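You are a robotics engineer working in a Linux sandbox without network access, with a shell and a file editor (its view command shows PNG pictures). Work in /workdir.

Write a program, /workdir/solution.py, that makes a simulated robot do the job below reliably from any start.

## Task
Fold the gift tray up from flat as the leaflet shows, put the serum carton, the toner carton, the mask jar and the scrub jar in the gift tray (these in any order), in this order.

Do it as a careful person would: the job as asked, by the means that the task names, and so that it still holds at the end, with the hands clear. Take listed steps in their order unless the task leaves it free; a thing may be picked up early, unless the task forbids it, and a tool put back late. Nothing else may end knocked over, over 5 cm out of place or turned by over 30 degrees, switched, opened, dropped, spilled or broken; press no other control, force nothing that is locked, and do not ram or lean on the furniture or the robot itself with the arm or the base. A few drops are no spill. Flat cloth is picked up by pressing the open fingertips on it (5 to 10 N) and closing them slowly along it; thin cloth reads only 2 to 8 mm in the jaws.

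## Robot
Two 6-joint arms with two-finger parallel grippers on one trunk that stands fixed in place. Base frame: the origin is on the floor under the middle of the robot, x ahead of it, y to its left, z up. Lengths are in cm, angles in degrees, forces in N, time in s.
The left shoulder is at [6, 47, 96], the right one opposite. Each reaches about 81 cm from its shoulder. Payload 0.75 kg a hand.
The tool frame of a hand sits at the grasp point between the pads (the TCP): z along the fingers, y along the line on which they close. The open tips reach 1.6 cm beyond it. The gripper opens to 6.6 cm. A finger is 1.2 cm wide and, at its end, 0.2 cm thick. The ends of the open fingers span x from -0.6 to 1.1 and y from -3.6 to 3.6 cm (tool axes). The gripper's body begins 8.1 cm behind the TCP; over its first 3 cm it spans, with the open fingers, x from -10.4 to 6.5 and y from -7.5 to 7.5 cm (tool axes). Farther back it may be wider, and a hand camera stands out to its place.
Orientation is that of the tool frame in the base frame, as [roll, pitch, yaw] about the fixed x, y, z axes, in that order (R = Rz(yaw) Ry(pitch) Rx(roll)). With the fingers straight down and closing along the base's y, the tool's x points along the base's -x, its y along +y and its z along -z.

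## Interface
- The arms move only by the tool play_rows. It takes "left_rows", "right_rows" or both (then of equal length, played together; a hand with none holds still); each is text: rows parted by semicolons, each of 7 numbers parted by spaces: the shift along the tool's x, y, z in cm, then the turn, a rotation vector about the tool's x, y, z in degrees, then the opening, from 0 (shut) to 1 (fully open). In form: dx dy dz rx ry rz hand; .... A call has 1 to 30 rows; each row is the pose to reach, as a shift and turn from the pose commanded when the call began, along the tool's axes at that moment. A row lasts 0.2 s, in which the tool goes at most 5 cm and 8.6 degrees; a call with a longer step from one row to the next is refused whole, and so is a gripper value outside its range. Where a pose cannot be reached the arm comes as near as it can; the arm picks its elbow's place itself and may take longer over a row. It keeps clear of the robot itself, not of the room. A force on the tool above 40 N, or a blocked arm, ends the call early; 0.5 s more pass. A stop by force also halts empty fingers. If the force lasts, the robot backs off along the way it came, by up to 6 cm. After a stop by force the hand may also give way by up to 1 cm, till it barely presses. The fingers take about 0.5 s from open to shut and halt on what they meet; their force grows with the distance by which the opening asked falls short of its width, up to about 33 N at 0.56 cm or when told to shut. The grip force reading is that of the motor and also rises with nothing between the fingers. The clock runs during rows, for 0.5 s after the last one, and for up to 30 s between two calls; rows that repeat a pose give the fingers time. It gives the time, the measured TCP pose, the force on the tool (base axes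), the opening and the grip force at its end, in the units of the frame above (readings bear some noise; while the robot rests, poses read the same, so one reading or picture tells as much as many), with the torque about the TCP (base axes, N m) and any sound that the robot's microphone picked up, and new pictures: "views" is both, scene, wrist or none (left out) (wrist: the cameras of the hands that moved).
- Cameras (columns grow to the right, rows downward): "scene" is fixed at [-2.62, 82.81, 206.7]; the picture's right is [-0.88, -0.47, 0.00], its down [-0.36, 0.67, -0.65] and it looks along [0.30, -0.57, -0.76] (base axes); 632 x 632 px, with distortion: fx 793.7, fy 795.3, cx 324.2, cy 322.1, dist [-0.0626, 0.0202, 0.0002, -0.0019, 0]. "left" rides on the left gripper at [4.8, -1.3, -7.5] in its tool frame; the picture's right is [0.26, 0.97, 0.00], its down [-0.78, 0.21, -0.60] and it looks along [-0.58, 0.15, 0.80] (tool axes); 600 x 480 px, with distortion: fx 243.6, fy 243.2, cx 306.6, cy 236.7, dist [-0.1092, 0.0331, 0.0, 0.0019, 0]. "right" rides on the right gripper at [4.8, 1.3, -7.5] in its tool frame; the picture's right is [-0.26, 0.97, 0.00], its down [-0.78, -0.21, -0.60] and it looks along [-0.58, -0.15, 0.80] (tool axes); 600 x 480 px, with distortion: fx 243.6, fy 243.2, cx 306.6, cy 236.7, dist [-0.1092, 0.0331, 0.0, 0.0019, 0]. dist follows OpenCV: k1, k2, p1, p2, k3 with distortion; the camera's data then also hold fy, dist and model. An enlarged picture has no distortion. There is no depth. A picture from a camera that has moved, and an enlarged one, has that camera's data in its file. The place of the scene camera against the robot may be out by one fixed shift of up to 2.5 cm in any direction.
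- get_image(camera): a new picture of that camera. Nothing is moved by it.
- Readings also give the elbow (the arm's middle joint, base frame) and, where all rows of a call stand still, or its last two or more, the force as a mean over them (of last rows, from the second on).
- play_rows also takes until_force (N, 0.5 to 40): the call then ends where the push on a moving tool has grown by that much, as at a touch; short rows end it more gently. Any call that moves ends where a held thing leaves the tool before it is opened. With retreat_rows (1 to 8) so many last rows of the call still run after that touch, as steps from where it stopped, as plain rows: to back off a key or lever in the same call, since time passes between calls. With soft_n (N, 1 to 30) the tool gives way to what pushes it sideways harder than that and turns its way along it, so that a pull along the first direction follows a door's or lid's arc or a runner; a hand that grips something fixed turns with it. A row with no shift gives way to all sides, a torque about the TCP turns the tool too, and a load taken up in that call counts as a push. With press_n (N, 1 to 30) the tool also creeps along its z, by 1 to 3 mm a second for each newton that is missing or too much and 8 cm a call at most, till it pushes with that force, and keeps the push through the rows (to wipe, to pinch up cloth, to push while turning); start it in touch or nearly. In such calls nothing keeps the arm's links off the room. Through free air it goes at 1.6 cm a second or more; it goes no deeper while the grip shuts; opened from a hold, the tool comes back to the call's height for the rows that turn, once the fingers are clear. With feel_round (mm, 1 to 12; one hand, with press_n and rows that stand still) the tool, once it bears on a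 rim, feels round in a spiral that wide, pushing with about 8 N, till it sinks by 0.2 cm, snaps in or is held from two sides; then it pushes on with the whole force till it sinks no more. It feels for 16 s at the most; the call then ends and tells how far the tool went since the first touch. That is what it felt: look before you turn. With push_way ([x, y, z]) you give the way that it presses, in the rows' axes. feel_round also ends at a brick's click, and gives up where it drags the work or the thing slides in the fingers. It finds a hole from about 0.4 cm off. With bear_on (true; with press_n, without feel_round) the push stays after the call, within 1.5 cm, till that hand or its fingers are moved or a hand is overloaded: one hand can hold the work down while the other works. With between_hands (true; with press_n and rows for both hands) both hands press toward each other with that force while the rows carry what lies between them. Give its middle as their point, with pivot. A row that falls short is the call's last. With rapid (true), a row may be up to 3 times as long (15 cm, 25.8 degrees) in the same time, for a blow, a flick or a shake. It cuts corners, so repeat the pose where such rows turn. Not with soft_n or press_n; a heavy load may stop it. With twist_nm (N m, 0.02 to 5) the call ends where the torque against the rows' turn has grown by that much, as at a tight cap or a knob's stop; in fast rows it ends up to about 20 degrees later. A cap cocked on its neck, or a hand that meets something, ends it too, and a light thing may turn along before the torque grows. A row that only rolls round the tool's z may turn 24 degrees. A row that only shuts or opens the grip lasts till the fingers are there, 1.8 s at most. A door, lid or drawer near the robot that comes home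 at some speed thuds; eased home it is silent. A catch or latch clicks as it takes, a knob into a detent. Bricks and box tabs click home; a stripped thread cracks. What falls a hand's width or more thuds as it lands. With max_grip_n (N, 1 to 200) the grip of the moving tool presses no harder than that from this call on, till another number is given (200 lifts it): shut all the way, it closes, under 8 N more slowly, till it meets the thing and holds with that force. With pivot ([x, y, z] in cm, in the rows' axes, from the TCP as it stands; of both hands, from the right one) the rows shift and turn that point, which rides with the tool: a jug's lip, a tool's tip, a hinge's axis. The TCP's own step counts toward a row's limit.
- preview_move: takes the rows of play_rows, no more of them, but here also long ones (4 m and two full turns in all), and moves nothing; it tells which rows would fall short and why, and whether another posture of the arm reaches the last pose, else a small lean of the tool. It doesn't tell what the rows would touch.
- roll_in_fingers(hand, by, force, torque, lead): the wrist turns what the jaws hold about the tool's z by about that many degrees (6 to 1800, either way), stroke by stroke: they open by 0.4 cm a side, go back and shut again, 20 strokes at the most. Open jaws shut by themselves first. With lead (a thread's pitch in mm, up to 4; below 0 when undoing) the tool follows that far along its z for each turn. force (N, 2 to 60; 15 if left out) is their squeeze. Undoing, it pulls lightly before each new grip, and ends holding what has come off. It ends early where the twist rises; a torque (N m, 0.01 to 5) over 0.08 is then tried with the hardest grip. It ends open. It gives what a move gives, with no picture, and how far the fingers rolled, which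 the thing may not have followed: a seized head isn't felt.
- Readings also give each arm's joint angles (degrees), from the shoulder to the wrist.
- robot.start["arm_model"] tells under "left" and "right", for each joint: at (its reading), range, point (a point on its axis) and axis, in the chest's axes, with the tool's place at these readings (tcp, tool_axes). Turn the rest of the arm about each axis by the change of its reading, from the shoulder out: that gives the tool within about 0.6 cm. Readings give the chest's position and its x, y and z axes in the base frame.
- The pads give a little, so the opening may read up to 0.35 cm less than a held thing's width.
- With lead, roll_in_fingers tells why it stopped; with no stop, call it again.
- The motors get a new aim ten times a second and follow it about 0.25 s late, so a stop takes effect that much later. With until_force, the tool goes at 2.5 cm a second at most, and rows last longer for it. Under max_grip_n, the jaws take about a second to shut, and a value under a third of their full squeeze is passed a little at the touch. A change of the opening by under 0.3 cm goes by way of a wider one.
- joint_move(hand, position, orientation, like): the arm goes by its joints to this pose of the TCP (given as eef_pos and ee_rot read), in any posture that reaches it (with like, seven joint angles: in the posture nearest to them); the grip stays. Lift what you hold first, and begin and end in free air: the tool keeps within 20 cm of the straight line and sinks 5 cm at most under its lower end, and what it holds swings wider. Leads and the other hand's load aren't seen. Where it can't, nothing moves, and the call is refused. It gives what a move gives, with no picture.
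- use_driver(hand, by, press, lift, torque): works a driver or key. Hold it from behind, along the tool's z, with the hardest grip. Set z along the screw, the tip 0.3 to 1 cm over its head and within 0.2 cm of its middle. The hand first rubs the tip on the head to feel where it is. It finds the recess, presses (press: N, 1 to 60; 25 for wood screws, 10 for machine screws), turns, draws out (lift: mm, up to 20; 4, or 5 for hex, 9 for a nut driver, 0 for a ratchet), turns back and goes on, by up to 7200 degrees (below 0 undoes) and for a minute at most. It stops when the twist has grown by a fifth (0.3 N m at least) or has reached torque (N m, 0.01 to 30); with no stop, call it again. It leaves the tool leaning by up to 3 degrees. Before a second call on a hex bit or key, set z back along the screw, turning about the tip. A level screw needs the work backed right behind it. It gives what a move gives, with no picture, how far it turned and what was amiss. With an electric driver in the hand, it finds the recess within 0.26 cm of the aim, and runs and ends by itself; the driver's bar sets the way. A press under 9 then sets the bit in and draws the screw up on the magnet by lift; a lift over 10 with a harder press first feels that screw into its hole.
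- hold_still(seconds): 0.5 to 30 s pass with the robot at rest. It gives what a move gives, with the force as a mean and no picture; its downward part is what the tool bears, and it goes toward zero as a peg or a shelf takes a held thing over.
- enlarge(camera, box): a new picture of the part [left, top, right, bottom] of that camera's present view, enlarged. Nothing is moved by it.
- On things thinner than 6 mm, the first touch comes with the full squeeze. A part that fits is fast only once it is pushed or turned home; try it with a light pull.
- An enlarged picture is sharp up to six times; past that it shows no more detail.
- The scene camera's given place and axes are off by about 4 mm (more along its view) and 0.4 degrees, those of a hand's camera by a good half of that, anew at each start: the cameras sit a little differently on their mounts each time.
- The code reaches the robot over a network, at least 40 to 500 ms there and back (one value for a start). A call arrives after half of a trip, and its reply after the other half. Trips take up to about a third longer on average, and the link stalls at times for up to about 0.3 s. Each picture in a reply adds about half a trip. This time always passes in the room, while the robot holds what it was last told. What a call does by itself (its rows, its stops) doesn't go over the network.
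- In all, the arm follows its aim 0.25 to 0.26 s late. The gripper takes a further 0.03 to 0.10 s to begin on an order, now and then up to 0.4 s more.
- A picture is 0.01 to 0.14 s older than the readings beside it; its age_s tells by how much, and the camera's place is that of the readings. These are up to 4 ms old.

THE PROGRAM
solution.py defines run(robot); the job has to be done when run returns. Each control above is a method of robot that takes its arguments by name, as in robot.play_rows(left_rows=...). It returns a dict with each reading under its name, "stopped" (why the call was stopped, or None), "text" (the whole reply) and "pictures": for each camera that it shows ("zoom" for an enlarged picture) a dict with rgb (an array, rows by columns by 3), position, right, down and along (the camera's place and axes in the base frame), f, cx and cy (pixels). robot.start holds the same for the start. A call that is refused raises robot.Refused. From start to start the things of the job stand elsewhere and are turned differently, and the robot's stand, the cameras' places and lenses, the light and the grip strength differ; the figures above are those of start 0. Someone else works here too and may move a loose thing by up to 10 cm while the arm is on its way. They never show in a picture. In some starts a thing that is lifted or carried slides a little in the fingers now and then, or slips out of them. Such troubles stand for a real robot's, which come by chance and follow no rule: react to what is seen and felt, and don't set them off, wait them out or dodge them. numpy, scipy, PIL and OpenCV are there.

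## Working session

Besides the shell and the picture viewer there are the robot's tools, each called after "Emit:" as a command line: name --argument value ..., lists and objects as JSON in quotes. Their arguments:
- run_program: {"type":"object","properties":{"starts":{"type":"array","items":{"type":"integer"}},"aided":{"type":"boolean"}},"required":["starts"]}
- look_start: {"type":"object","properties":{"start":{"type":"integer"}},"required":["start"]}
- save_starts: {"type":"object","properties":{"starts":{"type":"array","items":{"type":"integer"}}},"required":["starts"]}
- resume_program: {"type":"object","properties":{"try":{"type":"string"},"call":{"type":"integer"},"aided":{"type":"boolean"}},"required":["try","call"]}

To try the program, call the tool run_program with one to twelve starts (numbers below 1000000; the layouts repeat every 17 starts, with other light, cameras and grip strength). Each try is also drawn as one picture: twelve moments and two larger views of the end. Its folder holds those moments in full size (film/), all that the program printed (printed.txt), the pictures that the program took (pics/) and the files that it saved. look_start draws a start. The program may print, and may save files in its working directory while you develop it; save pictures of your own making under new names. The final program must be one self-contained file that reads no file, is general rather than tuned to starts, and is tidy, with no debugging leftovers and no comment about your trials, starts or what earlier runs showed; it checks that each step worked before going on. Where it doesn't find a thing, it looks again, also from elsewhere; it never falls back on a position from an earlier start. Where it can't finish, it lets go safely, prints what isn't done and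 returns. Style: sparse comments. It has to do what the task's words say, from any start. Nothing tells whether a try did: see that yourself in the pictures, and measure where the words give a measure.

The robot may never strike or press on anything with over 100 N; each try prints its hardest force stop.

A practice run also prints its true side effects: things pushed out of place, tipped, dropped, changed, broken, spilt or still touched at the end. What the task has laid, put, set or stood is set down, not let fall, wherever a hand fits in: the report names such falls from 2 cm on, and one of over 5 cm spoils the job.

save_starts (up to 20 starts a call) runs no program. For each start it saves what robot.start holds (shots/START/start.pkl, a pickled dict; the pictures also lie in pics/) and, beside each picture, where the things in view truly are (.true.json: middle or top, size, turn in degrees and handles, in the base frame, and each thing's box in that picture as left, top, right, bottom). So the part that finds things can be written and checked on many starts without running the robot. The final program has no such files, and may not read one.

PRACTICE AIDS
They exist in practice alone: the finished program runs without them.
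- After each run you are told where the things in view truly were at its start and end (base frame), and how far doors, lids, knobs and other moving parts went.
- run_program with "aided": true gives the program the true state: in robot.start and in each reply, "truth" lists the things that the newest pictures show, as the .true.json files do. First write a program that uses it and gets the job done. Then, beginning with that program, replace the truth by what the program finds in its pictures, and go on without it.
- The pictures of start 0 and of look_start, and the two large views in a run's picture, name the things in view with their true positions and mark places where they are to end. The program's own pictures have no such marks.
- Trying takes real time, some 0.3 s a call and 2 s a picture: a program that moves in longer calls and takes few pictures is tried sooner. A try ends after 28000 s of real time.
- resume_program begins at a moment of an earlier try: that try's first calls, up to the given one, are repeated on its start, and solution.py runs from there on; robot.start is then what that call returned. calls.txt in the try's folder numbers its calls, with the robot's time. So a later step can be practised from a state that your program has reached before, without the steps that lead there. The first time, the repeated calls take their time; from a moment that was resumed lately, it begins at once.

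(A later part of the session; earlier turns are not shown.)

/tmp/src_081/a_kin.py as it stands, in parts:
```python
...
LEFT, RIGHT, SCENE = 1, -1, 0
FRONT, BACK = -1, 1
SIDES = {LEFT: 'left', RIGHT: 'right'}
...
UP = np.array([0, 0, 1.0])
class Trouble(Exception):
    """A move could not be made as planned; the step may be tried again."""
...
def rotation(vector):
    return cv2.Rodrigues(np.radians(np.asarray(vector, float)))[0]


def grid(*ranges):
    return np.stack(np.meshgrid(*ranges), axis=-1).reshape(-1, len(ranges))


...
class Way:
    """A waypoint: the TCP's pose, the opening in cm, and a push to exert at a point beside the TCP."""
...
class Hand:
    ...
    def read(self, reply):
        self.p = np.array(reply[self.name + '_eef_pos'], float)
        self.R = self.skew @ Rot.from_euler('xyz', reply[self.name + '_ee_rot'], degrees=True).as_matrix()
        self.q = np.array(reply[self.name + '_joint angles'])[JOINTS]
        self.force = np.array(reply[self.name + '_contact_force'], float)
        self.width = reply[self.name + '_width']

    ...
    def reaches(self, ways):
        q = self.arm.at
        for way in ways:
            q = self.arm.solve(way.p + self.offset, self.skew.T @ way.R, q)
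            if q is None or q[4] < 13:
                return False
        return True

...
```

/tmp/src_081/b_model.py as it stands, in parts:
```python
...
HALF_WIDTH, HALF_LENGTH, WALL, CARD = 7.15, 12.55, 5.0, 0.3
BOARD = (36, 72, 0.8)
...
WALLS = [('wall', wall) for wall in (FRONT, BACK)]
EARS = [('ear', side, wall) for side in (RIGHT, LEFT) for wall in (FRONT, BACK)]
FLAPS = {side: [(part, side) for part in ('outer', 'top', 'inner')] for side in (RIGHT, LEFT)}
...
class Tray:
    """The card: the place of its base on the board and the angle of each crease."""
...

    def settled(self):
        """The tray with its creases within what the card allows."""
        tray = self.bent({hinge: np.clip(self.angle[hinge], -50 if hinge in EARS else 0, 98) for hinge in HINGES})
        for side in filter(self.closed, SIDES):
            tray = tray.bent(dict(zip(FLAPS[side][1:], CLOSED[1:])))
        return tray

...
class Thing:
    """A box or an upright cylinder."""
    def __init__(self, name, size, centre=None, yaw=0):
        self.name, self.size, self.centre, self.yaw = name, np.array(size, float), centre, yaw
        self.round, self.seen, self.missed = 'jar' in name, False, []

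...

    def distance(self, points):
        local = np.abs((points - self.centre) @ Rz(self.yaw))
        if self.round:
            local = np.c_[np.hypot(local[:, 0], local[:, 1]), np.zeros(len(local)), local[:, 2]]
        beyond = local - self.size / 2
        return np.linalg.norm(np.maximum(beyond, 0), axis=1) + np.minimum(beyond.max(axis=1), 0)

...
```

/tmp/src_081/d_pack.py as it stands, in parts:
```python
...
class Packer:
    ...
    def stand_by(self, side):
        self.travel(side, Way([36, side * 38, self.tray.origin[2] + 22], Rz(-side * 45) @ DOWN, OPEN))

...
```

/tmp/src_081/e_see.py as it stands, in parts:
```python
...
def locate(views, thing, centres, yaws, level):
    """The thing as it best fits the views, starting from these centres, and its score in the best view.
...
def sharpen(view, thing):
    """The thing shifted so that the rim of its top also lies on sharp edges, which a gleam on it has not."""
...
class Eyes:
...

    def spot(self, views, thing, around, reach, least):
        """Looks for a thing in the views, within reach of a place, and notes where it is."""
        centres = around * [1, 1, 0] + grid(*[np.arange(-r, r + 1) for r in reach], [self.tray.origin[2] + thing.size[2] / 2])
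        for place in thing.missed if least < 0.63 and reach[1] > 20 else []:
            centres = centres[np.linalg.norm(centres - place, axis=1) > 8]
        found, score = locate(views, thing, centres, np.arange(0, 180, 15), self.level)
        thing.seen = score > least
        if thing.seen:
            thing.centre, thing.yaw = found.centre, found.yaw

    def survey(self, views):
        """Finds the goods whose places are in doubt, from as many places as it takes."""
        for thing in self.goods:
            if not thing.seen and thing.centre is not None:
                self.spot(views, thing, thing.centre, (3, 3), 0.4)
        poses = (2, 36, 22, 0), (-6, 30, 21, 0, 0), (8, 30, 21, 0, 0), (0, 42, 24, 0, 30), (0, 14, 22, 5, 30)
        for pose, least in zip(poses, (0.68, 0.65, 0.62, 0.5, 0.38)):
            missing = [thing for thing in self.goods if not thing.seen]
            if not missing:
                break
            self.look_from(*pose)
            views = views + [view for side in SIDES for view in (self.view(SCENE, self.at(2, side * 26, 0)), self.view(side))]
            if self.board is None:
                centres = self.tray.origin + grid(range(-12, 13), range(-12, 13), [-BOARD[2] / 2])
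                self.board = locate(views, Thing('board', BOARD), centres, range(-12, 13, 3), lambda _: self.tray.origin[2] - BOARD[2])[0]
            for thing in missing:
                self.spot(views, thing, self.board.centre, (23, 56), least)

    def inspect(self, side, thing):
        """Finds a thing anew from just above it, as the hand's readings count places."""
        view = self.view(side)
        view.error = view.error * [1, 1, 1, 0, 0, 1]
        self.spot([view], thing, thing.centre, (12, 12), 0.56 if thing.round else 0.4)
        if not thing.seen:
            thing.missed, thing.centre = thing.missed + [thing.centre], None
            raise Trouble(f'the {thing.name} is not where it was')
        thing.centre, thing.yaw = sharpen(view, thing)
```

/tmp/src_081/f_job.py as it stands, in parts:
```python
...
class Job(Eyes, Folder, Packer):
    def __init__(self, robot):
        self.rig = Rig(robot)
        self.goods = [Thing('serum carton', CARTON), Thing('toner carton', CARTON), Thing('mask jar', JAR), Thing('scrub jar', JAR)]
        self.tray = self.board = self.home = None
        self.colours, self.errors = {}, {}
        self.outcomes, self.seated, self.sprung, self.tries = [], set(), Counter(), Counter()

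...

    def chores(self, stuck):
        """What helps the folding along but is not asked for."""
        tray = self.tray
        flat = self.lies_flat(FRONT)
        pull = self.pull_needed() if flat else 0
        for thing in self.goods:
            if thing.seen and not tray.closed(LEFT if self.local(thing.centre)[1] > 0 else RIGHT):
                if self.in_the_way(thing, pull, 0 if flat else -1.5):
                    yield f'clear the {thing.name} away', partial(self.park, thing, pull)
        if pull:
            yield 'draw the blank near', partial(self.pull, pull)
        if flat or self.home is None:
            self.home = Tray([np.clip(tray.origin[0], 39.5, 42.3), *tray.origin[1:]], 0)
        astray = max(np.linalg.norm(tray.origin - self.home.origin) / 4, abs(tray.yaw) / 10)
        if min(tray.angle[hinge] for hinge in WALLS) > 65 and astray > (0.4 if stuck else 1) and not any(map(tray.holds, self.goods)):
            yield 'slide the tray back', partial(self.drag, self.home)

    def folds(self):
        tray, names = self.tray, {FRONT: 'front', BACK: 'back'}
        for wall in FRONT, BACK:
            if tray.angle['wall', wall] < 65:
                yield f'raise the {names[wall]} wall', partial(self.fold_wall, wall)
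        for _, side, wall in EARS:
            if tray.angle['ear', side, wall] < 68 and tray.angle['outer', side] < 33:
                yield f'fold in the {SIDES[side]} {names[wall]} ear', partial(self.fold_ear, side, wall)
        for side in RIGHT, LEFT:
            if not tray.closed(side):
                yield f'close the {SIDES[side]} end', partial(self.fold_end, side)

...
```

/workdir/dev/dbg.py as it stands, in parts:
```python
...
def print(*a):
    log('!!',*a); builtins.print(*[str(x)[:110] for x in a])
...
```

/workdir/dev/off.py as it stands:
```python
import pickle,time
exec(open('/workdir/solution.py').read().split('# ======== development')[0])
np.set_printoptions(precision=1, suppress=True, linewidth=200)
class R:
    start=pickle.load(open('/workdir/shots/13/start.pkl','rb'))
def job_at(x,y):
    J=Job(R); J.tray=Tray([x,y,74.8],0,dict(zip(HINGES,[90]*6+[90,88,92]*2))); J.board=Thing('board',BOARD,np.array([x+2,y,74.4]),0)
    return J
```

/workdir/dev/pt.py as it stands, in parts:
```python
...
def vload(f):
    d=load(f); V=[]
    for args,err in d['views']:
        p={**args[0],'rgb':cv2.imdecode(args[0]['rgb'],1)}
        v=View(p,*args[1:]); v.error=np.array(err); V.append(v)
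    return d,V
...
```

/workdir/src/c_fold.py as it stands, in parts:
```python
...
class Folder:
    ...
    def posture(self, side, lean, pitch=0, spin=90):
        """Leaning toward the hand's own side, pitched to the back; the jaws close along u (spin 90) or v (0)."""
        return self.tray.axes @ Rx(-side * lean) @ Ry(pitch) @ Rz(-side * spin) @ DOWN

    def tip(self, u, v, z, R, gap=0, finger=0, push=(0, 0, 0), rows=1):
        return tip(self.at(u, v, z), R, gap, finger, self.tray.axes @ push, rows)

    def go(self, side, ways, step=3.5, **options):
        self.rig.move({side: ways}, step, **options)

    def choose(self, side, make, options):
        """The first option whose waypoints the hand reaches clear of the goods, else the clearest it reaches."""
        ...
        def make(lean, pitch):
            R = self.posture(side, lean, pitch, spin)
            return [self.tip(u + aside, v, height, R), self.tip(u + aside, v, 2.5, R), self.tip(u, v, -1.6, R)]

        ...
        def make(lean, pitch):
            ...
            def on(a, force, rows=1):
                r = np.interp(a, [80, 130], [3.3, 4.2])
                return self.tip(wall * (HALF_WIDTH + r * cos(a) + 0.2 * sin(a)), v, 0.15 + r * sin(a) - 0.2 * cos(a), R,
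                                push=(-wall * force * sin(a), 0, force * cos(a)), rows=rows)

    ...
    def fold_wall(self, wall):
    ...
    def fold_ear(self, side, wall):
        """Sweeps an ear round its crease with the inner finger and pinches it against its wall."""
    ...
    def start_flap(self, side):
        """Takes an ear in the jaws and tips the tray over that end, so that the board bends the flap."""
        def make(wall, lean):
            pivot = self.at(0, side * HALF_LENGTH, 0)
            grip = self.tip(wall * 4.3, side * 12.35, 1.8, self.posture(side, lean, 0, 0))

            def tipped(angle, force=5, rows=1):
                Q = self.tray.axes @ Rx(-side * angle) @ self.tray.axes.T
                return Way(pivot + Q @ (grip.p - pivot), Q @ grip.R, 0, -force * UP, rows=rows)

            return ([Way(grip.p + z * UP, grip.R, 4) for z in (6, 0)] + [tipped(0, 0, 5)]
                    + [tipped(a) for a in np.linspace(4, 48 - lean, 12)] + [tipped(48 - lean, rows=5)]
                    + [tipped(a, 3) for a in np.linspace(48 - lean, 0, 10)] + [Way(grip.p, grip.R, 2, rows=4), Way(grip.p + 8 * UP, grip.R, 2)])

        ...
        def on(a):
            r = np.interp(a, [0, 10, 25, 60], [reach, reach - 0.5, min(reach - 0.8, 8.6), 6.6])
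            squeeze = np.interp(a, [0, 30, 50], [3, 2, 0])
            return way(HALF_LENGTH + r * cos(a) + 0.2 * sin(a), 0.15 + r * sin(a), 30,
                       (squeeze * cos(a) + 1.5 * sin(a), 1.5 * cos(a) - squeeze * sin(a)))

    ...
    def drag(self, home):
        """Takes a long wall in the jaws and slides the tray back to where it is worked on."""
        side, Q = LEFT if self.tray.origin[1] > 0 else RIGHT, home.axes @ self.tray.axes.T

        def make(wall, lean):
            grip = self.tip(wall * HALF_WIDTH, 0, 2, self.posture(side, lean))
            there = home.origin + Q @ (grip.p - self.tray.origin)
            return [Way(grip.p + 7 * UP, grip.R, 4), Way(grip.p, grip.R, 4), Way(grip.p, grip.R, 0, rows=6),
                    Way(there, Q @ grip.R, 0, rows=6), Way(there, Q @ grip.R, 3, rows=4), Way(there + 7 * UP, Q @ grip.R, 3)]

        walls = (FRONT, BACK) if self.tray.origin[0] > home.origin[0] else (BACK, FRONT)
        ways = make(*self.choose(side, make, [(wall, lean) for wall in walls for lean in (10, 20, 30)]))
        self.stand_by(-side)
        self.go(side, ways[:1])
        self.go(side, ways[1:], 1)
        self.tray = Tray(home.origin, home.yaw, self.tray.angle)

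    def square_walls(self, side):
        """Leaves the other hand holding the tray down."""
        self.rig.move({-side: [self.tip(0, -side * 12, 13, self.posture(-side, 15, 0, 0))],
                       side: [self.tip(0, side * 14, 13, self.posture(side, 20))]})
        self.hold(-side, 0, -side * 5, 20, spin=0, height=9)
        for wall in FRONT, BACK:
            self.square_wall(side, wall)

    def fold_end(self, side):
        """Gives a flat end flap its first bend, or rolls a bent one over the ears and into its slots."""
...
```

View /tmp/m.png

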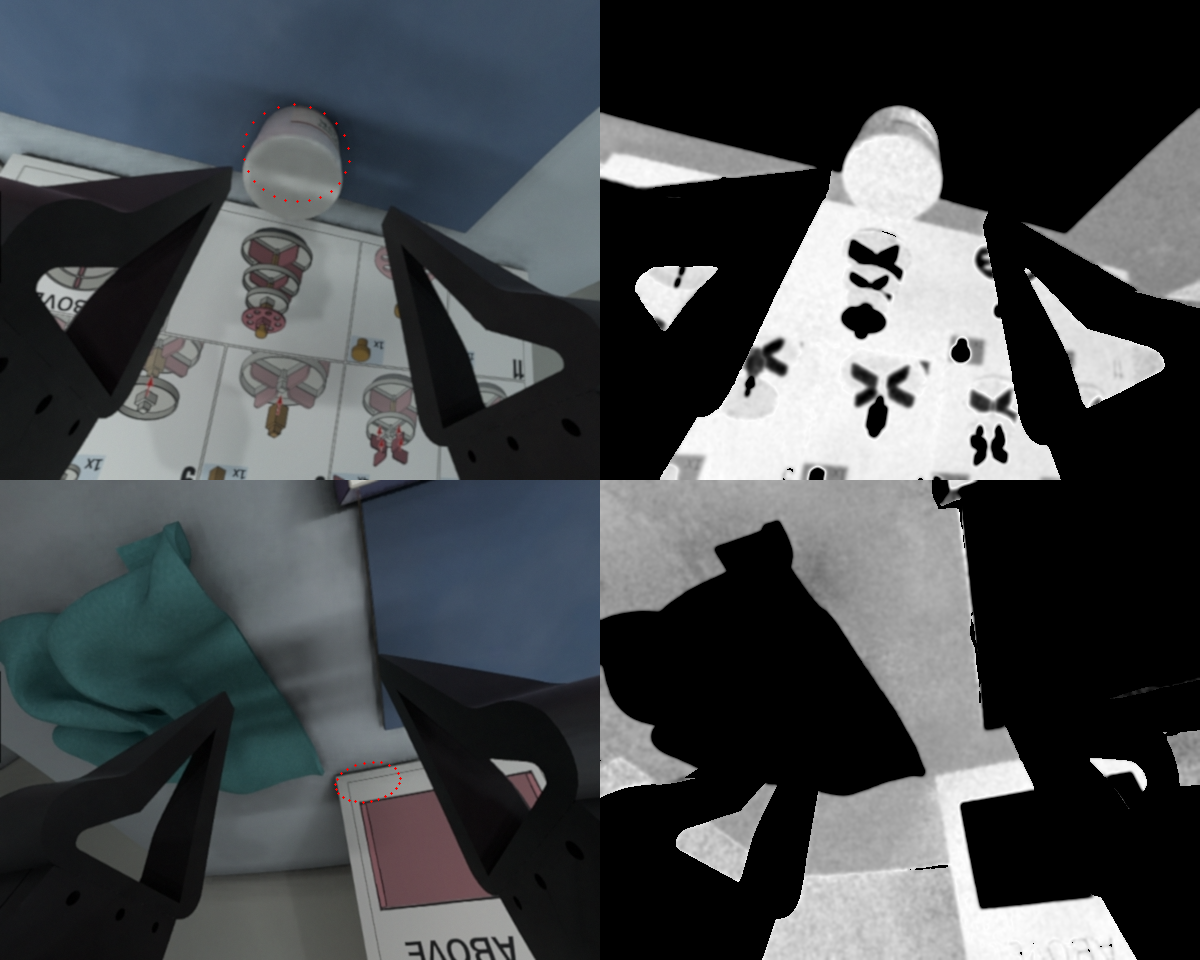

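```bash
cd /workdir; cat > /tmp/t.py <<'E'
exec(open('/workdir/dev/pt.py').read())
d,V=vload('/workdir/runs/086_start151/v024.pkl'); th=Thing(d['name'],d['size'],*d['found'])
print(th.centre, sharpen(V[0],th))
E
python3 /tmp/t.py; cat > /tmp/t2.py <<'E'
exec(open('/workdir/dev/off.py').read())
class Done(Exception): pass
def test(J,f):
    J.go=lambda side,ways,*a,**k: (_ for _ in ()).throw(Trouble('go')) if not J.rig.hands[side].reaches(ways) else None
    J.rig.move=lambda *a,**k:None
    J.touch=lambda side,make,level,finger=0: level
    J.let_go=lambda *a:None
    try: f(); return '.'
    except Trouble as t: return 'X'
for skew in ((0,0,0),(-4,1,1),(4,-1,-1),(0,4,0),(0,-4,0)):
  for y in (-10,-4,1.5,7):
    out=[]
    for name in 'back','bearL','bearR','fearL','fearR','flap','sq','drag':
        s=''
        for x in (np.arange(41,46.1,1) if name[0]!='f' or name=='flap' else (36,38,45,47,49)):
            J=job_at(x,y)
            for h in J.rig.hands.values(): h.skew=rotation(skew)
            J.sprung=Counter({BACK:2})
            f={'back':lambda:J.fold_wall(BACK),'bearL':lambda:J.fold_ear(LEFT,BACK),'bearR':lambda:J.fold_ear(RIGHT,BACK),
               'fearL':lambda:J.fold_ear(LEFT,FRONT),'fearR':lambda:J.fold_ear(RIGHT,FRONT),'flap':lambda:(J.start_flap(LEFT),J.start_flap(RIGHT)),
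               'sq':lambda:(J.square_walls(LEFT),J.square_walls(RIGHT)),'drag':lambda:(setattr(J,'stand_by',lambda s:None),J.drag(Tray([x+5,y,74.8],0)))}[name]
            s+=test(J,f)
        out.append(name+' '+s)
    print(skew,y,' '.join(out))
E
time python3 /tmp/t2.py
```

```text
[62.2 28.5 76.9] (array([63.2, 28.6, 76.9]), 0)
(0, 0, 0) -10 back ...... bearL ...... bearR ...... fearL ..... fearR ..... flap ...... sq ...... drag ......
(0, 0, 0) -4 back .....X bearL ...... bearR ...... fearL ..... fearR ..... flap ...... sq ...... drag ......
(0, 0, 0) 1.5 back ...XXX bearL ...... bearR ...... fearL ..... fearR ..... flap ...... sq ...... drag ......
(0, 0, 0) 7 back ...... bearL ...... bearR ...... fearL ..... fearR ..... flap ...... sq ...... drag ......
(-4, 1, 1) -10 back ...... bearL ...... bearR ...... fearL ..... fearR ..... flap ...... sq .....X drag ......
(-4, 1, 1) -4 back .....X bearL ...... bearR ...... fearL ..... fearR ..... flap ...... sq ...... drag ......
(-4, 1, 1) 1.5 back ...XXX bearL ...... bearR ...... fearL ..... fearR ..... flap ...... sq ...... drag ......
(-4, 1, 1) 7 back .....X bearL ...... bearR ...... fearL ..... fearR ..... flap ...... sq ...... drag ......
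(4, -1, -1) -10 back ...... bearL ...... bearR ...... fearL ..... fearR ..... flap ...... sq ...... drag ......
(4, -1, -1) -4 back ....XX bearL ...... bearR ...... fearL ..... fearR ..... flap ...... sq ...... drag ......
(4, -1, -1) 1.5 back ....XX bearL ...... bearR ...... fearL ..... fearR ..... flap ...... sq ...... drag ......
(4, -1, -1) 7 back ...... bearL ...... bearR ...... fearL ..... fearR ..... flap ...... sq ...... drag ......
(0, 4, 0) -10 back ...... bearL ...... bearR ...... fearL ..... fearR ..... flap ...... sq ...... drag ......
(0, 4, 0) -4 back ...... bearL ...... bearR ...... fearL ..... fearR ..... flap ...... sq ...... drag ......
(0, 4, 0) 1.5 back .....X bearL ...... bearR ...... fearL ..... fearR ..... flap ...... sq ...... drag ......
(0, 4, 0) 7 back ...... bearL ...... bearR ...... fearL ..... fearR ..... flap ...... sq ...... drag ......
(0, -4, 0) -10 back .....X bearL ...... bearR ...... fearL ..... fearR ..... flap ...... sq .....X drag ......
(0, -4, 0) -4 back ...XXX bearL ...... bearR ...... fearL ..... fearR ..... flap ...... sq ...... drag ......
(0, -4, 0) 1.5 back ..XXXX bearL ...... bearR ...... fearL ..... fearR ..... flap ...... sq ...... drag ......
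(0, -4, 0) 7 back ....XX bearL ...... bearR ...... fearL ..... fearR ..... flap ...... sq ...... drag ......
real	1m39.437s
user	1m39.028s
sys	0m0.112s
```

```bash
cd /workdir; python3 - <<'E'
p='src/c_fold.py'; s=open(p).read()
old=s[s.index("        def make(wall, lean):\n            grip = self.tip(wall * HALF_WIDTH, 0, 2"):s.index("        self.stand_by(-side)\n        self.go(side, ways[:1])")]
new='''        def make(lean):
            grip = self.tip(-HALF_WIDTH, 0, 2, self.posture(side, lean))
            there, R = home.origin + Q @ (grip.p - self.tray.origin), Q @ grip.R
            return [Way(grip.p + 7 * UP, grip.R, 4), Way(grip.p, grip.R, 4), Way(grip.p, grip.R, 0, rows=6), Way(grip.p + UP / 2, grip.R, 0),
                    Way(there + UP / 2, R, 0, rows=6), Way(there, R, 0), Way(there, R, 3, rows=4), Way(there + 7 * UP, R, 3)]

        ways = make(*self.choose(side, make, [(10,), (20,), (30,)]))
'''
s=s.replace(old,new).replace('"""Takes a long wall in the jaws and slides the tray back to where it is worked on."""','"""Takes the front wall in the jaws and slides the tray to where it is to be worked on."""')
open(p,'w').write(s)

p='src/b_model.py'; s=open(p).read()
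s=s.replace("EARS = [('ear', side, wall) for side in (RIGHT, LEFT) for wall in (FRONT, BACK)]","EARS = [('ear', side, wall) for side in (RIGHT, LEFT) for wall in (FRONT, BACK)]")
s=s.replace('''    def settled(self):''','''    def open_ears(self, wall):
        return [side for side in (RIGHT, LEFT) if self.angle['ear', side, wall] < 68 and self.angle['outer', side] < 33]

    def settled(self):''')
s=s.replace("self.round, self.seen, self.missed = 'jar' in name, False, []","self.round, self.seen, self.score, self.missed = 'jar' in name, False, 0, []")
open(p,'w').write(s)

p='src/f_job.py'; s=open(p).read()
s=s.replace("self.tray = self.board = self.home = None","self.tray = self.board = None")
old=s[s.index("        if flat or self.home is None:"):s.index("    def folds(self):")]
new='''        name, least, best, most = self.berth()
        x, y, z = tray.origin
        astray = max(abs(y - self.board.centre[1]) / 4, abs(tray.yaw) / 10, abs(x - best) / 4 * stuck)
        if tray.angle['wall', FRONT] > 65 and not any(map(tray.holds, self.goods)):
            if astray > (0.4 if stuck else 1) or not least < x < most:
                yield f'slide the tray to its place for {name}', partial(self.drag, Tray([best, self.board.centre[1], z], 0))

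'''
s=s.replace(old,new)
s=s.replace('''    def chores(self, stuck):''','''    def berth(self):
        """What is folded next, and the least, best and greatest distance of the tray from the robot for it."""
        edge = self.board.centre[0] - BOARD[0] / 2
        if self.tray.angle['wall', BACK] < 65:
            return 'the back wall', 35, 40.5, 42.3
        if self.tray.open_ears(FRONT):
            # Ears that hang over the board's edge catch on it.
            return 'the front ears', max(35.5, edge + 11.3), max(39.5, edge + 13), max(44, edge + 16)
        return 'the ends', max(35, edge + 4.5), np.clip(edge + 8, 39.5, 42.3), 44

    def chores(self, stuck):''')
old=s[s.index("        for _, side, wall in EARS:"):s.index("        for side in RIGHT, LEFT:\n            if not tray.closed")]
new='''        for wall in FRONT, BACK:
            for side in tray.open_ears(wall):
                yield f'fold in the {SIDES[side]} {names[wall]} ear', partial(self.fold_ear, side, wall)
'''
s=s.replace(old,new)
open(p,'w').write(s)

p='src/e_see.py'; s=open(p).read()
old=s[s.index("    def spot(self, views"):s.index("    def survey(self")]
new='''    def spot(self, views, thing, around, reach, shunned=()):
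        """The thing as it best fits the views within reach of a place, and its score."""
        centres = around * [1, 1, 0] + grid(*[np.arange(-r, r + 1) for r in reach], [self.tray.origin[2] + thing.size[2] / 2])
        for place in shunned:
            centres = centres[np.linalg.norm(centres - place, axis=1) > 8]
        return locate(views, thing, centres, np.arange(0, 180, 15), self.level)

'''
s=s.replace(old,new)
s=s.replace("                self.spot(views, thing, thing.centre, (3, 3), 0.4)","                thing.note(*self.spot(views, thing, thing.centre, (3, 3)), 0.4)")
s=s.replace("zip(poses, (0.68, 0.65, 0.62, 0.5, 0.38))","zip(poses, (0.68, 0.65, 0.61, 0.5, 0.38))")
s=s.replace("                self.spot(views, thing, self.board.centre, (23, 56), least)","                thing.note(*self.spot(views, thing, self.board.centre, (23, 56), thing.missed if least < 0.6 else ()), least)")
old=s[s.index("        self.spot([view], thing, thing.centre, (12, 12)"):s.index("        if not thing.seen:\n            thing.missed")]
new='''        found, score = self.spot([view], thing, thing.centre, (12, 12))
        # A white jar and a bit of white paper look alike, unless the jar was plain to see there before.
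        expected = thing.score > 0.6 and np.linalg.norm(found.centre - thing.centre) < 3
        thing.note(found, score, 0.36 if expected or not thing.round else 0.56)
        thing.score = thing.score if expected else 0
'''
s=s.replace(old,new)
open(p,'w').write(s)

p='src/b_model.py'; s=open(p).read()
s=s.replace('''    def distance(self, points):''','''    def note(self, found, score, least):
        self.seen = score > least
        if self.seen:
            self.centre, self.yaw, self.score = found.centre, found.yaw, score

    def distance(self, points):''')
open(p,'w').write(s)
E
grep -n "score" src/e_see.py | tail -12; grep -h "SPOT.* board" runs/08[156]*/log.txt | cut -c1-80;  grep -h "CAL" runs/08[156]*/log.txt | awk '{print $NF}' | uniq | head -30
```

```text
244:        scores = np.array([[match(view, thing, centres, yaw, margins) for view in views] for yaw in yaws])
245:        total = (scores ** 3).sum(axis=1)
248:            yield total[i, j], thing.moved(centres[j], yaws[i]), scores[i, :, j].max()
256:            total, found, score = next(ranked(middle + grid(offsets, offsets, [0]), found.yaw + np.array(turns), margins))
257:        return total, found, score
277:        scores = np.array([match(view, thing, centres, yaw, margins) - 0.08 * (centres[:, 2] - height) ** 2
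279:        i, j = np.unravel_index(scores.argmax(), scores.shape)
358:        """The thing as it best fits the views within reach of a place, and its score."""
386:        found, score = self.spot([view], thing, thing.centre, (12, 12))
388:        expected = thing.score > 0.6 and np.linalg.norm(found.centre - thing.centre) < 3
389:        thing.note(found, score, 0.36 if expected or not thing.round else 0.56)
390:        thing.score = thing.score if expected else 0
SPOT v2 board n=7 [42.8 -6.2 74.1] 1 s=0.38 
SPOT v board n=7 [41.2  7.2 74.3] 2 s=0.57 
SPOT v2 board n=7 [40.4 -4.8 74.6] 2 s=0.50 
SPOT v2 board n=7 [48.2 -4.  73.9] 2 s=0.44 
SPOT v2 board n=7 [48.   7.  74.3] -2 s=0.44 
SPOT v board n=7 [45.7 -9.6 74.3] 1 s=0.61 
SPOT v board n=7 [40.9 -4.7 74.3] 1 s=0.52 
SPOT v board n=7 [54.   1.7 74. ] 0 s=0.55 
SPOT v2 board n=7 [46.6  3.5 74.3] 1 s=0.44 
SPOT v board n=7 [52.1  5.6 74.5] 1 s=0.51 
SPOT v2 board n=7 [47.9  7.7 74.6] -1 s=0.38 
SPOT v board n=7 [45.5 -9.1 74.1] 1 s=0.54 
T40.8,-5.7,2
T39.4,7.7,1
T39.0,-5.0,1
T45.8,-4.1,2
T40.3,-4.2,0
T46.1,6.9,-1
T39.8,6.9,-1
T43.8,-9.3,1
T38.7,-9.3,-1
T39.0,-5.0,1
T51.9,1.5,0
T42.4,1.6,0
T45.1,3.4,1
T39.7,3.5,0
T50.0,5.8,0
T40.0,5.8,0
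T46.1,6.9,-1
T39.8,7.0,-1
T43.8,-9.3,1
T38.6,-9.3,-1
```

```bash
cd /workdir; python3 - <<'E'
p='src/e_see.py'; s=open(p).read()
old=s[s.index("        expected = thing.score > 0.6"):s.index("        if not thing.seen:\n            thing.missed")]
new='''        before = thing.score if np.linalg.norm(found.centre - thing.centre) < 3 else 0
        thing.note(found, score, 0.56 if thing.round and before < 0.6 else 0.38)
        thing.score = before
'''
s=s.replace(old,new)
open(p,'w').write(s)
E
./mk3 dev/dbg.py
```

```text
(no output)
```

Emit:
run_program --starts '[155,153,168,139]' --aided true

```text
start 155: the program ran to its end; ended at 761 s after 347 calls; force stops 0; side effects: none; picture: runs/087_start155/film.png
truly, at the start (base frame, cm): gift tray middle [50.0, 5.8, 74.9], turned -90.0 degrees; serum carton middle [64.5, 36.3, 76.5], turned -25.0 degrees; gift tray inside top [50.4, 5.8, 75.1], turned -90.0 degrees; toner carton middle [62.3, -28.4, 76.5], turned 155.0 degrees; mask jar middle [52.9, 42.6, 76.6], turned 169.0 degrees; scrub jar middle [38.5, -29.7, 76.8], turned 110.0 degrees; gift tray left front ear middle [40.4, 21.2, 74.9], turned to 0.0 degrees (shut 90.0, open 0.0); gift tray front wall middle [40.3, 5.8, 74.9], turned to -0.0 degrees (shut 90.0, open 0.0); gift tray left outer wall middle [50.0, 20.9, 74.9], turned to 0.0 degrees (shut 90.0, open 0.0); gift tray right front ear middle [40.4, -9.6, 74.9], turned to 0.0 degrees (shut 90.0, open 0.0); gift tray left wall top middle [50.0, 23.8, 74.9], turned to -0.0 degrees (shut 90.0, open 0.0); gift tray left inner wall middle [50.0, 26.7, 74.9], turned to -0.0 degrees (shut 90.0, open 0.0); blue work board middle [52.0, 5.8, 74.4], turned -90.0 degrees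; gift tray right outer wall middle [50.0, -9.4, 74.9], turned to 0.0 degrees (shut 90.0, open 0.0); gift tray right wall top middle [50.0, -12.2, 74.9], turned to -0.0 degrees (shut 90.0, open 0.0); gift tray right inner wall middle [50.0, -15.1, 74.9], turned to -0.0 degrees (shut 90.0, open 0.0)
truly, at the end (base frame, cm): gift tray middle [38.6, 4.7, 74.9], turned -94.0 degrees; serum carton middle [39.1, 11.5, 76.8], turned -5.0 degrees; gift tray inside top [39.0, 4.7, 75.1], turned -94.0 degrees; toner carton middle [38.6, -2.5, 76.8], turned 177.0 degrees; mask jar middle [42.0, 4.3, 77.1], turned 165.0 degrees; scrub jar middle [35.8, 5.0, 77.1], turned 125.0 degrees; gift tray right wall top middle [37.8, -7.5, 80.0], turned to 92.3 degrees (shut 90.0, open 0.0); gift tray left wall top middle [39.4, 17.0, 80.0], turned to 92.3 degrees (shut 90.0, open 0.0); gift tray right outer wall middle [37.8, -7.9, 77.5], turned to 89.5 degrees (shut 90.0, open 0.0); gift tray left outer wall middle [39.4, 17.3, 77.5], turned to 89.5 degrees (shut 90.0, open 0.0); gift tray right inner wall middle [37.8, -7.2, 77.5], turned to 86.9 degrees (shut 90.0, open 0.0); gift tray left inner wall middle [39.4, 16.6, 77.5], turned to 86.9 degrees (shut 90.0, open 0.0); gift tray front wall middle [31.5, 5.2, 77.5], turned to 91.1 degrees (shut 90.0, open 0.0); gift tray back wall middle [45.8, 4.3, 77.5], turned to 89.9 degrees (shut 90.0, open 0.0); blue work board middle [52.1, 5.8, 74.4], turned -90.0 degrees; pink face cloth middle [43.7, -44.6, 76.0]
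truly, parts that move: gift tray left front ear turns from 90 (shut) to 0 (open) degrees: 0 at the start, -69.7 to 172 on the way, 89.6 at the end; gift tray front wall turns from 90 (shut) to 0 (open) degrees: -0 at the start, -4.4 to 158.2 on the way, 91.1 at the end; gift tray left outer wall turns from 90 (shut) to 0 (open) degrees: 0 at the start, 0 to 90.6 on the way, 89.5 at the end; gift tray right front ear turns from 90 (shut) to 0 (open) degrees: 0 at the start, -69.7 to 172 on the way, 89.6 at the end; gift tray left wall top turns from 90 (shut) to 0 (open) degrees: -0 at the start, -0 to 100 on the way, 92.3 at the end; gift tray left inner wall turns from 90 (shut) to 0 (open) degrees: -0 at the start, -0 to 108.6 on the way, 86.9 at the end; gift tray right outer wall turns from 90 (shut) to 0 (open) degrees: 0 at the start, 0 to 90.6 on the way, 89.5 at the end; gift tray right wall top turns from 90 (shut) to 0 (open) degrees: -0 at the start, -0 to 99.6 on the way, 92.3 at the end
retried: {}
The tray is folded and packed.

start 153: the program ran to its end; ended at 840 s after 378 calls; force stops 0; side effects: none; picture: runs/087_start153/film.png
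truly, at the start (base frame, cm): gift tray middle [51.9, 1.5, 74.9], turned -90.0 degrees; serum carton middle [58.6, 28.6, 76.5], turned 174.0 degrees; gift tray inside top [52.3, 1.5, 75.1], turned -90.0 degrees; toner carton middle [66.9, -30.9, 76.5], turned 141.0 degrees; mask jar middle [57.6, 35.8, 76.8], turned 168.0 degrees; scrub jar middle [41.6, -23.2, 76.8], turned 66.0 degrees; gift tray left front ear middle [42.3, 16.9, 74.9], turned to 0.0 degrees (shut 90.0, open 0.0); gift tray front wall middle [42.2, 1.5, 74.9], turned to 0.0 degrees (shut 90.0, open 0.0); gift tray left outer wall middle [51.8, 16.7, 74.9], turned to 0.0 degrees (shut 90.0, open 0.0); gift tray left wall top middle [51.8, 19.6, 74.9], turned to 0.0 degrees (shut 90.0, open 0.0); gift tray left inner wall middle [51.8, 22.4, 74.9], turned to 0.0 degrees (shut 90.0, open 0.0); gift tray right front ear middle [42.4, -13.9, 74.9], turned to 0.0 degrees (shut 90.0, open 0.0); blue work board middle [53.9, 1.5, 74.4], turned -90.0 degrees; gift tray left back ear middle [61.4, 17.0, 74.9], turned to 0.0 degrees (shut 90.0, open 0.0); gift tray right outer wall middle [52.0, -13.6, 74.9], turned to 0.0 degrees (shut 90.0, open 0.0); gift tray right wall top middle [52.0, -16.5, 74.9], turned to 0.0 degrees (shut 90.0, open 0.0)
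truly, at the end (base frame, cm): gift tray middle [42.8, 2.4, 74.9], turned -82.0 degrees; serum carton middle [41.8, 9.6, 76.8], turned -173.0 degrees; gift tray inside top [43.2, 2.4, 75.1], turned -82.0 degrees; toner carton middle [43.8, -4.7, 76.8], turned -172.0 degrees; mask jar middle [45.8, 2.8, 77.1], turned 174.0 degrees; scrub jar middle [40.0, 2.4, 77.1], turned 74.0 degrees; gift tray right wall top middle [44.4, -9.8, 80.0], turned to 92.6 degrees (shut 90.0, open 0.0); gift tray left wall top middle [41.2, 14.5, 80.0], turned to 92.4 degrees (shut 90.0, open 0.0); gift tray right outer wall middle [44.5, -10.1, 77.5], turned to 89.5 degrees (shut 90.0, open 0.0); gift tray left outer wall middle [41.1, 14.9, 77.5], turned to 89.5 degrees (shut 90.0, open 0.0); gift tray right inner wall middle [44.4, -9.4, 77.5], turned to 86.6 degrees (shut 90.0, open 0.0); gift tray left inner wall middle [41.2, 14.2, 77.5], turned to 86.8 degrees (shut 90.0, open 0.0); gift tray front wall middle [35.8, 1.4, 77.5], turned to 91.4 degrees (shut 90.0, open 0.0); gift tray back wall middle [49.8, 3.3, 77.5], turned to 91.5 degrees (shut 90.0, open 0.0); blue work board middle [54.0, 1.5, 74.4], turned -90.0 degrees; pink face cloth middle [43.7, -49.6, 76.0]
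truly, parts that move: gift tray left front ear turns from 90 (shut) to 0 (open) degrees: 0 at the start, -73.9 to 172 on the way, 89.6 at the end; gift tray front wall turns from 90 (shut) to 0 (open) degrees: 0 at the start, -3.6 to 159.4 on the way, 91.4 at the end; gift tray left outer wall turns from 90 (shut) to 0 (open) degrees: 0 at the start, 0 to 90.5 on the way, 89.5 at the end; gift tray left wall top turns from 90 (shut) to 0 (open) degrees: 0 at the start, 0 to 100.3 on the way, 92.4 at the end; gift tray left inner wall turns from 90 (shut) to 0 (open) degrees: 0 at the start, 0 to 111.1 on the way, 86.8 at the end; gift tray right front ear turns from 90 (shut) to 0 (open) degrees: 0 at the start, -73.9 to 165.6 on the way, 89.6 at the end; gift tray left back ear turns from 90 (shut) to 0 (open) degrees: 0 at the start, -69.4 to 167 on the way, 89.6 at the end; gift tray right outer wall turns from 90 (shut) to 0 (open) degrees: 0 at the start, 0 to 90.5 on the way, 89.5 at the end
retried: {}
The tray is folded and packed.

start 168: the program ran to its end; ended at 758 s after 367 calls; force stops 0; side effects: none; picture: runs/087_start168/film.png
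truly, at the start (base frame, cm): gift tray middle [46.1, 6.9, 74.9], turned -91.0 degrees; serum carton middle [48.4, 44.5, 76.4], turned -94.0 degrees; gift tray inside top [46.5, 6.9, 75.1], turned -91.0 degrees; toner carton middle [49.9, -23.4, 76.5], turned 117.0 degrees; mask jar middle [63.6, 28.7, 76.8], turned -133.0 degrees; scrub jar middle [62.2, -13.6, 76.8], turned -41.0 degrees; gift tray right front ear middle [36.3, -8.4, 74.9], turned to 0.0 degrees (shut 90.0, open 0.0); gift tray left front ear middle [36.8, 22.5, 74.9], turned to 0.0 degrees (shut 90.0, open 0.0); gift tray front wall middle [36.4, 7.0, 74.9], turned to 0.0 degrees (shut 90.0, open 0.0); gift tray right outer wall middle [45.9, -8.3, 74.9], turned to 0.0 degrees (shut 90.0, open 0.0); gift tray right wall top middle [45.8, -11.2, 74.9], turned to 0.0 degrees (shut 90.0, open 0.0); gift tray right inner wall middle [45.8, -14.0, 74.9], turned to 0.0 degrees (shut 90.0, open 0.0); gift tray left outer wall middle [46.4, 22.0, 74.9], turned to 0.0 degrees (shut 90.0, open 0.0); gift tray left wall top middle [46.4, 24.9, 74.9], turned to 0.0 degrees (shut 90.0, open 0.0); gift tray left inner wall middle [46.5, 27.7, 74.9], turned to 0.0 degrees (shut 90.0, open 0.0); blue work board middle [48.1, 6.8, 74.4], turned -91.0 degrees
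truly, at the end (base frame, cm): gift tray middle [42.0, 7.2, 74.9], turned -89.0 degrees; serum carton middle [42.4, 14.8, 76.8], turned -177.0 degrees; gift tray inside top [42.4, 7.2, 75.1], turned -89.0 degrees; toner carton middle [42.5, -0.2, 76.8], turned -178.0 degrees; mask jar middle [39.5, 7.6, 77.1], turned -131.0 degrees; scrub jar middle [45.2, 7.9, 77.1], turned 1.0 degrees; gift tray left wall top middle [41.7, 19.5, 80.0], turned to 93.2 degrees (shut 90.0, open 0.0); gift tray right wall top middle [42.2, -5.0, 80.0], turned to 92.1 degrees (shut 90.0, open 0.0); gift tray left outer wall middle [41.7, 19.8, 77.5], turned to 89.5 degrees (shut 90.0, open 0.0); gift tray right outer wall middle [42.3, -5.4, 77.5], turned to 89.5 degrees (shut 90.0, open 0.0); gift tray left inner wall middle [41.7, 19.1, 77.5], turned to 86.0 degrees (shut 90.0, open 0.0); gift tray right inner wall middle [42.2, -4.7, 77.5], turned to 87.1 degrees (shut 90.0, open 0.0); gift tray front wall middle [34.9, 7.1, 77.5], turned to 91.4 degrees (shut 90.0, open 0.0); gift tray back wall middle [49.1, 7.4, 77.5], turned to 90.1 degrees (shut 90.0, open 0.0); blue work board middle [48.2, 6.8, 74.4], turned -91.0 degrees; leaflet middle [78.9, -13.0, 87.3], turned -90.0 degrees
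truly, parts that move: gift tray right front ear turns from 90 (shut) to 0 (open) degrees: 0 at the start, -74.5 to 168.3 on the way, 89.6 at the end; gift tray left front ear turns from 90 (shut) to 0 (open) degrees: 0 at the start, -74.5 to 172 on the way, 89.6 at the end; gift tray front wall turns from 90 (shut) to 0 (open) degrees: 0 at the start, -1.7 to 159.6 on the way, 91.4 at the end; gift tray right outer wall turns from 90 (shut) to 0 (open) degrees: 0 at the start, 0 to 90.5 on the way, 89.5 at the end; gift tray right wall top turns from 90 (shut) to 0 (open) degrees: 0 at the start, 0 to 99.8 on the way, 92.1 at the end; gift tray right inner wall turns from 90 (shut) to 0 (open) degrees: 0 at the start, 0 to 109.3 on the way, 87.1 at the end; gift tray left outer wall turns from 90 (shut) to 0 (open) degrees: 0 at the start, 0 to 90.5 on the way, 89.5 at the end; gift tray left wall top turns from 90 (shut) to 0 (open) degrees: 0 at the start, 0 to 99.2 on the way, 93.2 at the end
retried: {}
The tray is folded and packed.

start 139: the program ran to its end; ended at 800 s after 406 calls; force stops 0; side effects: none; picture: runs/087_start139/film.png
truly, at the start (base frame, cm): gift tray middle [50.0, -3.4, 74.9], turned -91.0 degrees; serum carton middle [67.0, 19.7, 76.5], turned 68.0 degrees; gift tray inside top [50.4, -3.4, 75.1], turned -91.0 degrees; toner carton middle [61.4, -32.9, 76.5], turned 122.0 degrees; mask jar middle [41.1, 29.2, 76.8], turned 154.0 degrees; scrub jar middle [37.3, -32.6, 76.8], turned -24.0 degrees; gift tray left front ear middle [40.7, 12.2, 74.9], turned to 0.0 degrees (shut 90.0, open 0.0); gift tray left wall top middle [50.4, 14.6, 74.9], turned to 0.0 degrees (shut 90.0, open 0.0); gift tray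 left outer wall middle [50.3, 11.7, 74.9], turned to 0.0 degrees (shut 90.0, open 0.0); gift tray left inner wall middle [50.4, 17.5, 74.9], turned to 0.0 degrees (shut 90.0, open 0.0); gift tray front wall middle [40.3, -3.2, 74.9], turned to 0.0 degrees (shut 90.0, open 0.0); gift tray left back ear middle [59.9, 11.8, 74.9], turned to 0.0 degrees (shut 90.0, open 0.0); gift tray right front ear middle [40.1, -18.6, 74.9], turned to 0.0 degrees (shut 90.0, open 0.0); blue work board middle [52.0, -3.5, 74.4], turned -91.0 degrees; gift tray right wall top middle [49.6, -21.4, 74.9], turned to 0.0 degrees (shut 90.0, open 0.0); gift tray right outer wall middle [49.7, -18.6, 74.9], turned to 0.0 degrees (shut 90.0, open 0.0)
truly, at the end (base frame, cm): gift tray middle [41.7, -2.8, 74.9], turned -91.0 degrees; serum carton middle [42.5, 5.1, 76.8], turned -1.0 degrees; gift tray inside top [42.1, -2.8, 75.1], turned -91.0 degrees; toner carton middle [42.1, -10.3, 76.8], turned 179.0 degrees; mask jar middle [39.9, -2.4, 77.1], turned 154.0 degrees; scrub jar middle [44.9, -2.7, 77.1], turned -30.0 degrees; gift tray right wall top middle [41.5, -15.0, 80.0], turned to 93.6 degrees (shut 90.0, open 0.0); gift tray left wall top middle [41.9, 9.5, 80.0], turned to 92.6 degrees (shut 90.0, open 0.0); gift tray right outer wall middle [41.5, -15.4, 77.5], turned to 89.5 degrees (shut 90.0, open 0.0); gift tray left outer wall middle [41.9, 9.8, 77.5], turned to 89.5 degrees (shut 90.0, open 0.0); gift tray right inner wall middle [41.5, -14.7, 77.5], turned to 85.6 degrees (shut 90.0, open 0.0); gift tray left inner wall middle [41.9, 9.1, 77.5], turned to 86.6 degrees (shut 90.0, open 0.0); gift tray front wall middle [34.6, -2.7, 77.5], turned to 91.4 degrees (shut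 90.0, open 0.0); gift tray back wall middle [48.9, -2.9, 77.5], turned to 89.6 degrees (shut 90.0, open 0.0); blue work board middle [52.1, -3.4, 74.4], turned -91.0 degrees; pink face cloth middle [43.7, -54.6, 76.0]
truly, parts that move: gift tray left front ear turns from 90 (shut) to 0 (open) degrees: 0 at the start, -75.1 to 172 on the way, 89.6 at the end; gift tray left wall top turns from 90 (shut) to 0 (open) degrees: 0 at the start, -0.1 to 99.2 on the way, 92.6 at the end; gift tray left outer wall turns from 90 (shut) to 0 (open) degrees: 0 at the start, 0 to 90.5 on the way, 89.5 at the end; gift tray left inner wall turns from 90 (shut) to 0 (open) degrees: 0 at the start, 0 to 110.2 on the way, 86.6 at the end; gift tray front wall turns from 90 (shut) to 0 (open) degrees: 0 at the start, -5 to 159.8 on the way, 91.4 at the end; gift tray left back ear turns from 90 (shut) to 0 (open) degrees: 0 at the start, -77.5 to 161.4 on the way, 89.6 at the end; gift tray right front ear turns from 90 (shut) to 0 (open) degrees: 0 at the start, -75.1 to 168.3 on the way, 89.6 at the end; gift tray right wall top turns from 90 (shut) to 0 (open) degrees: 0 at the start, 0 to 99.7 on the way, 93.6 at the end
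retried: {'clear the toner carton away': 2}
The tray is folded and packed.
```

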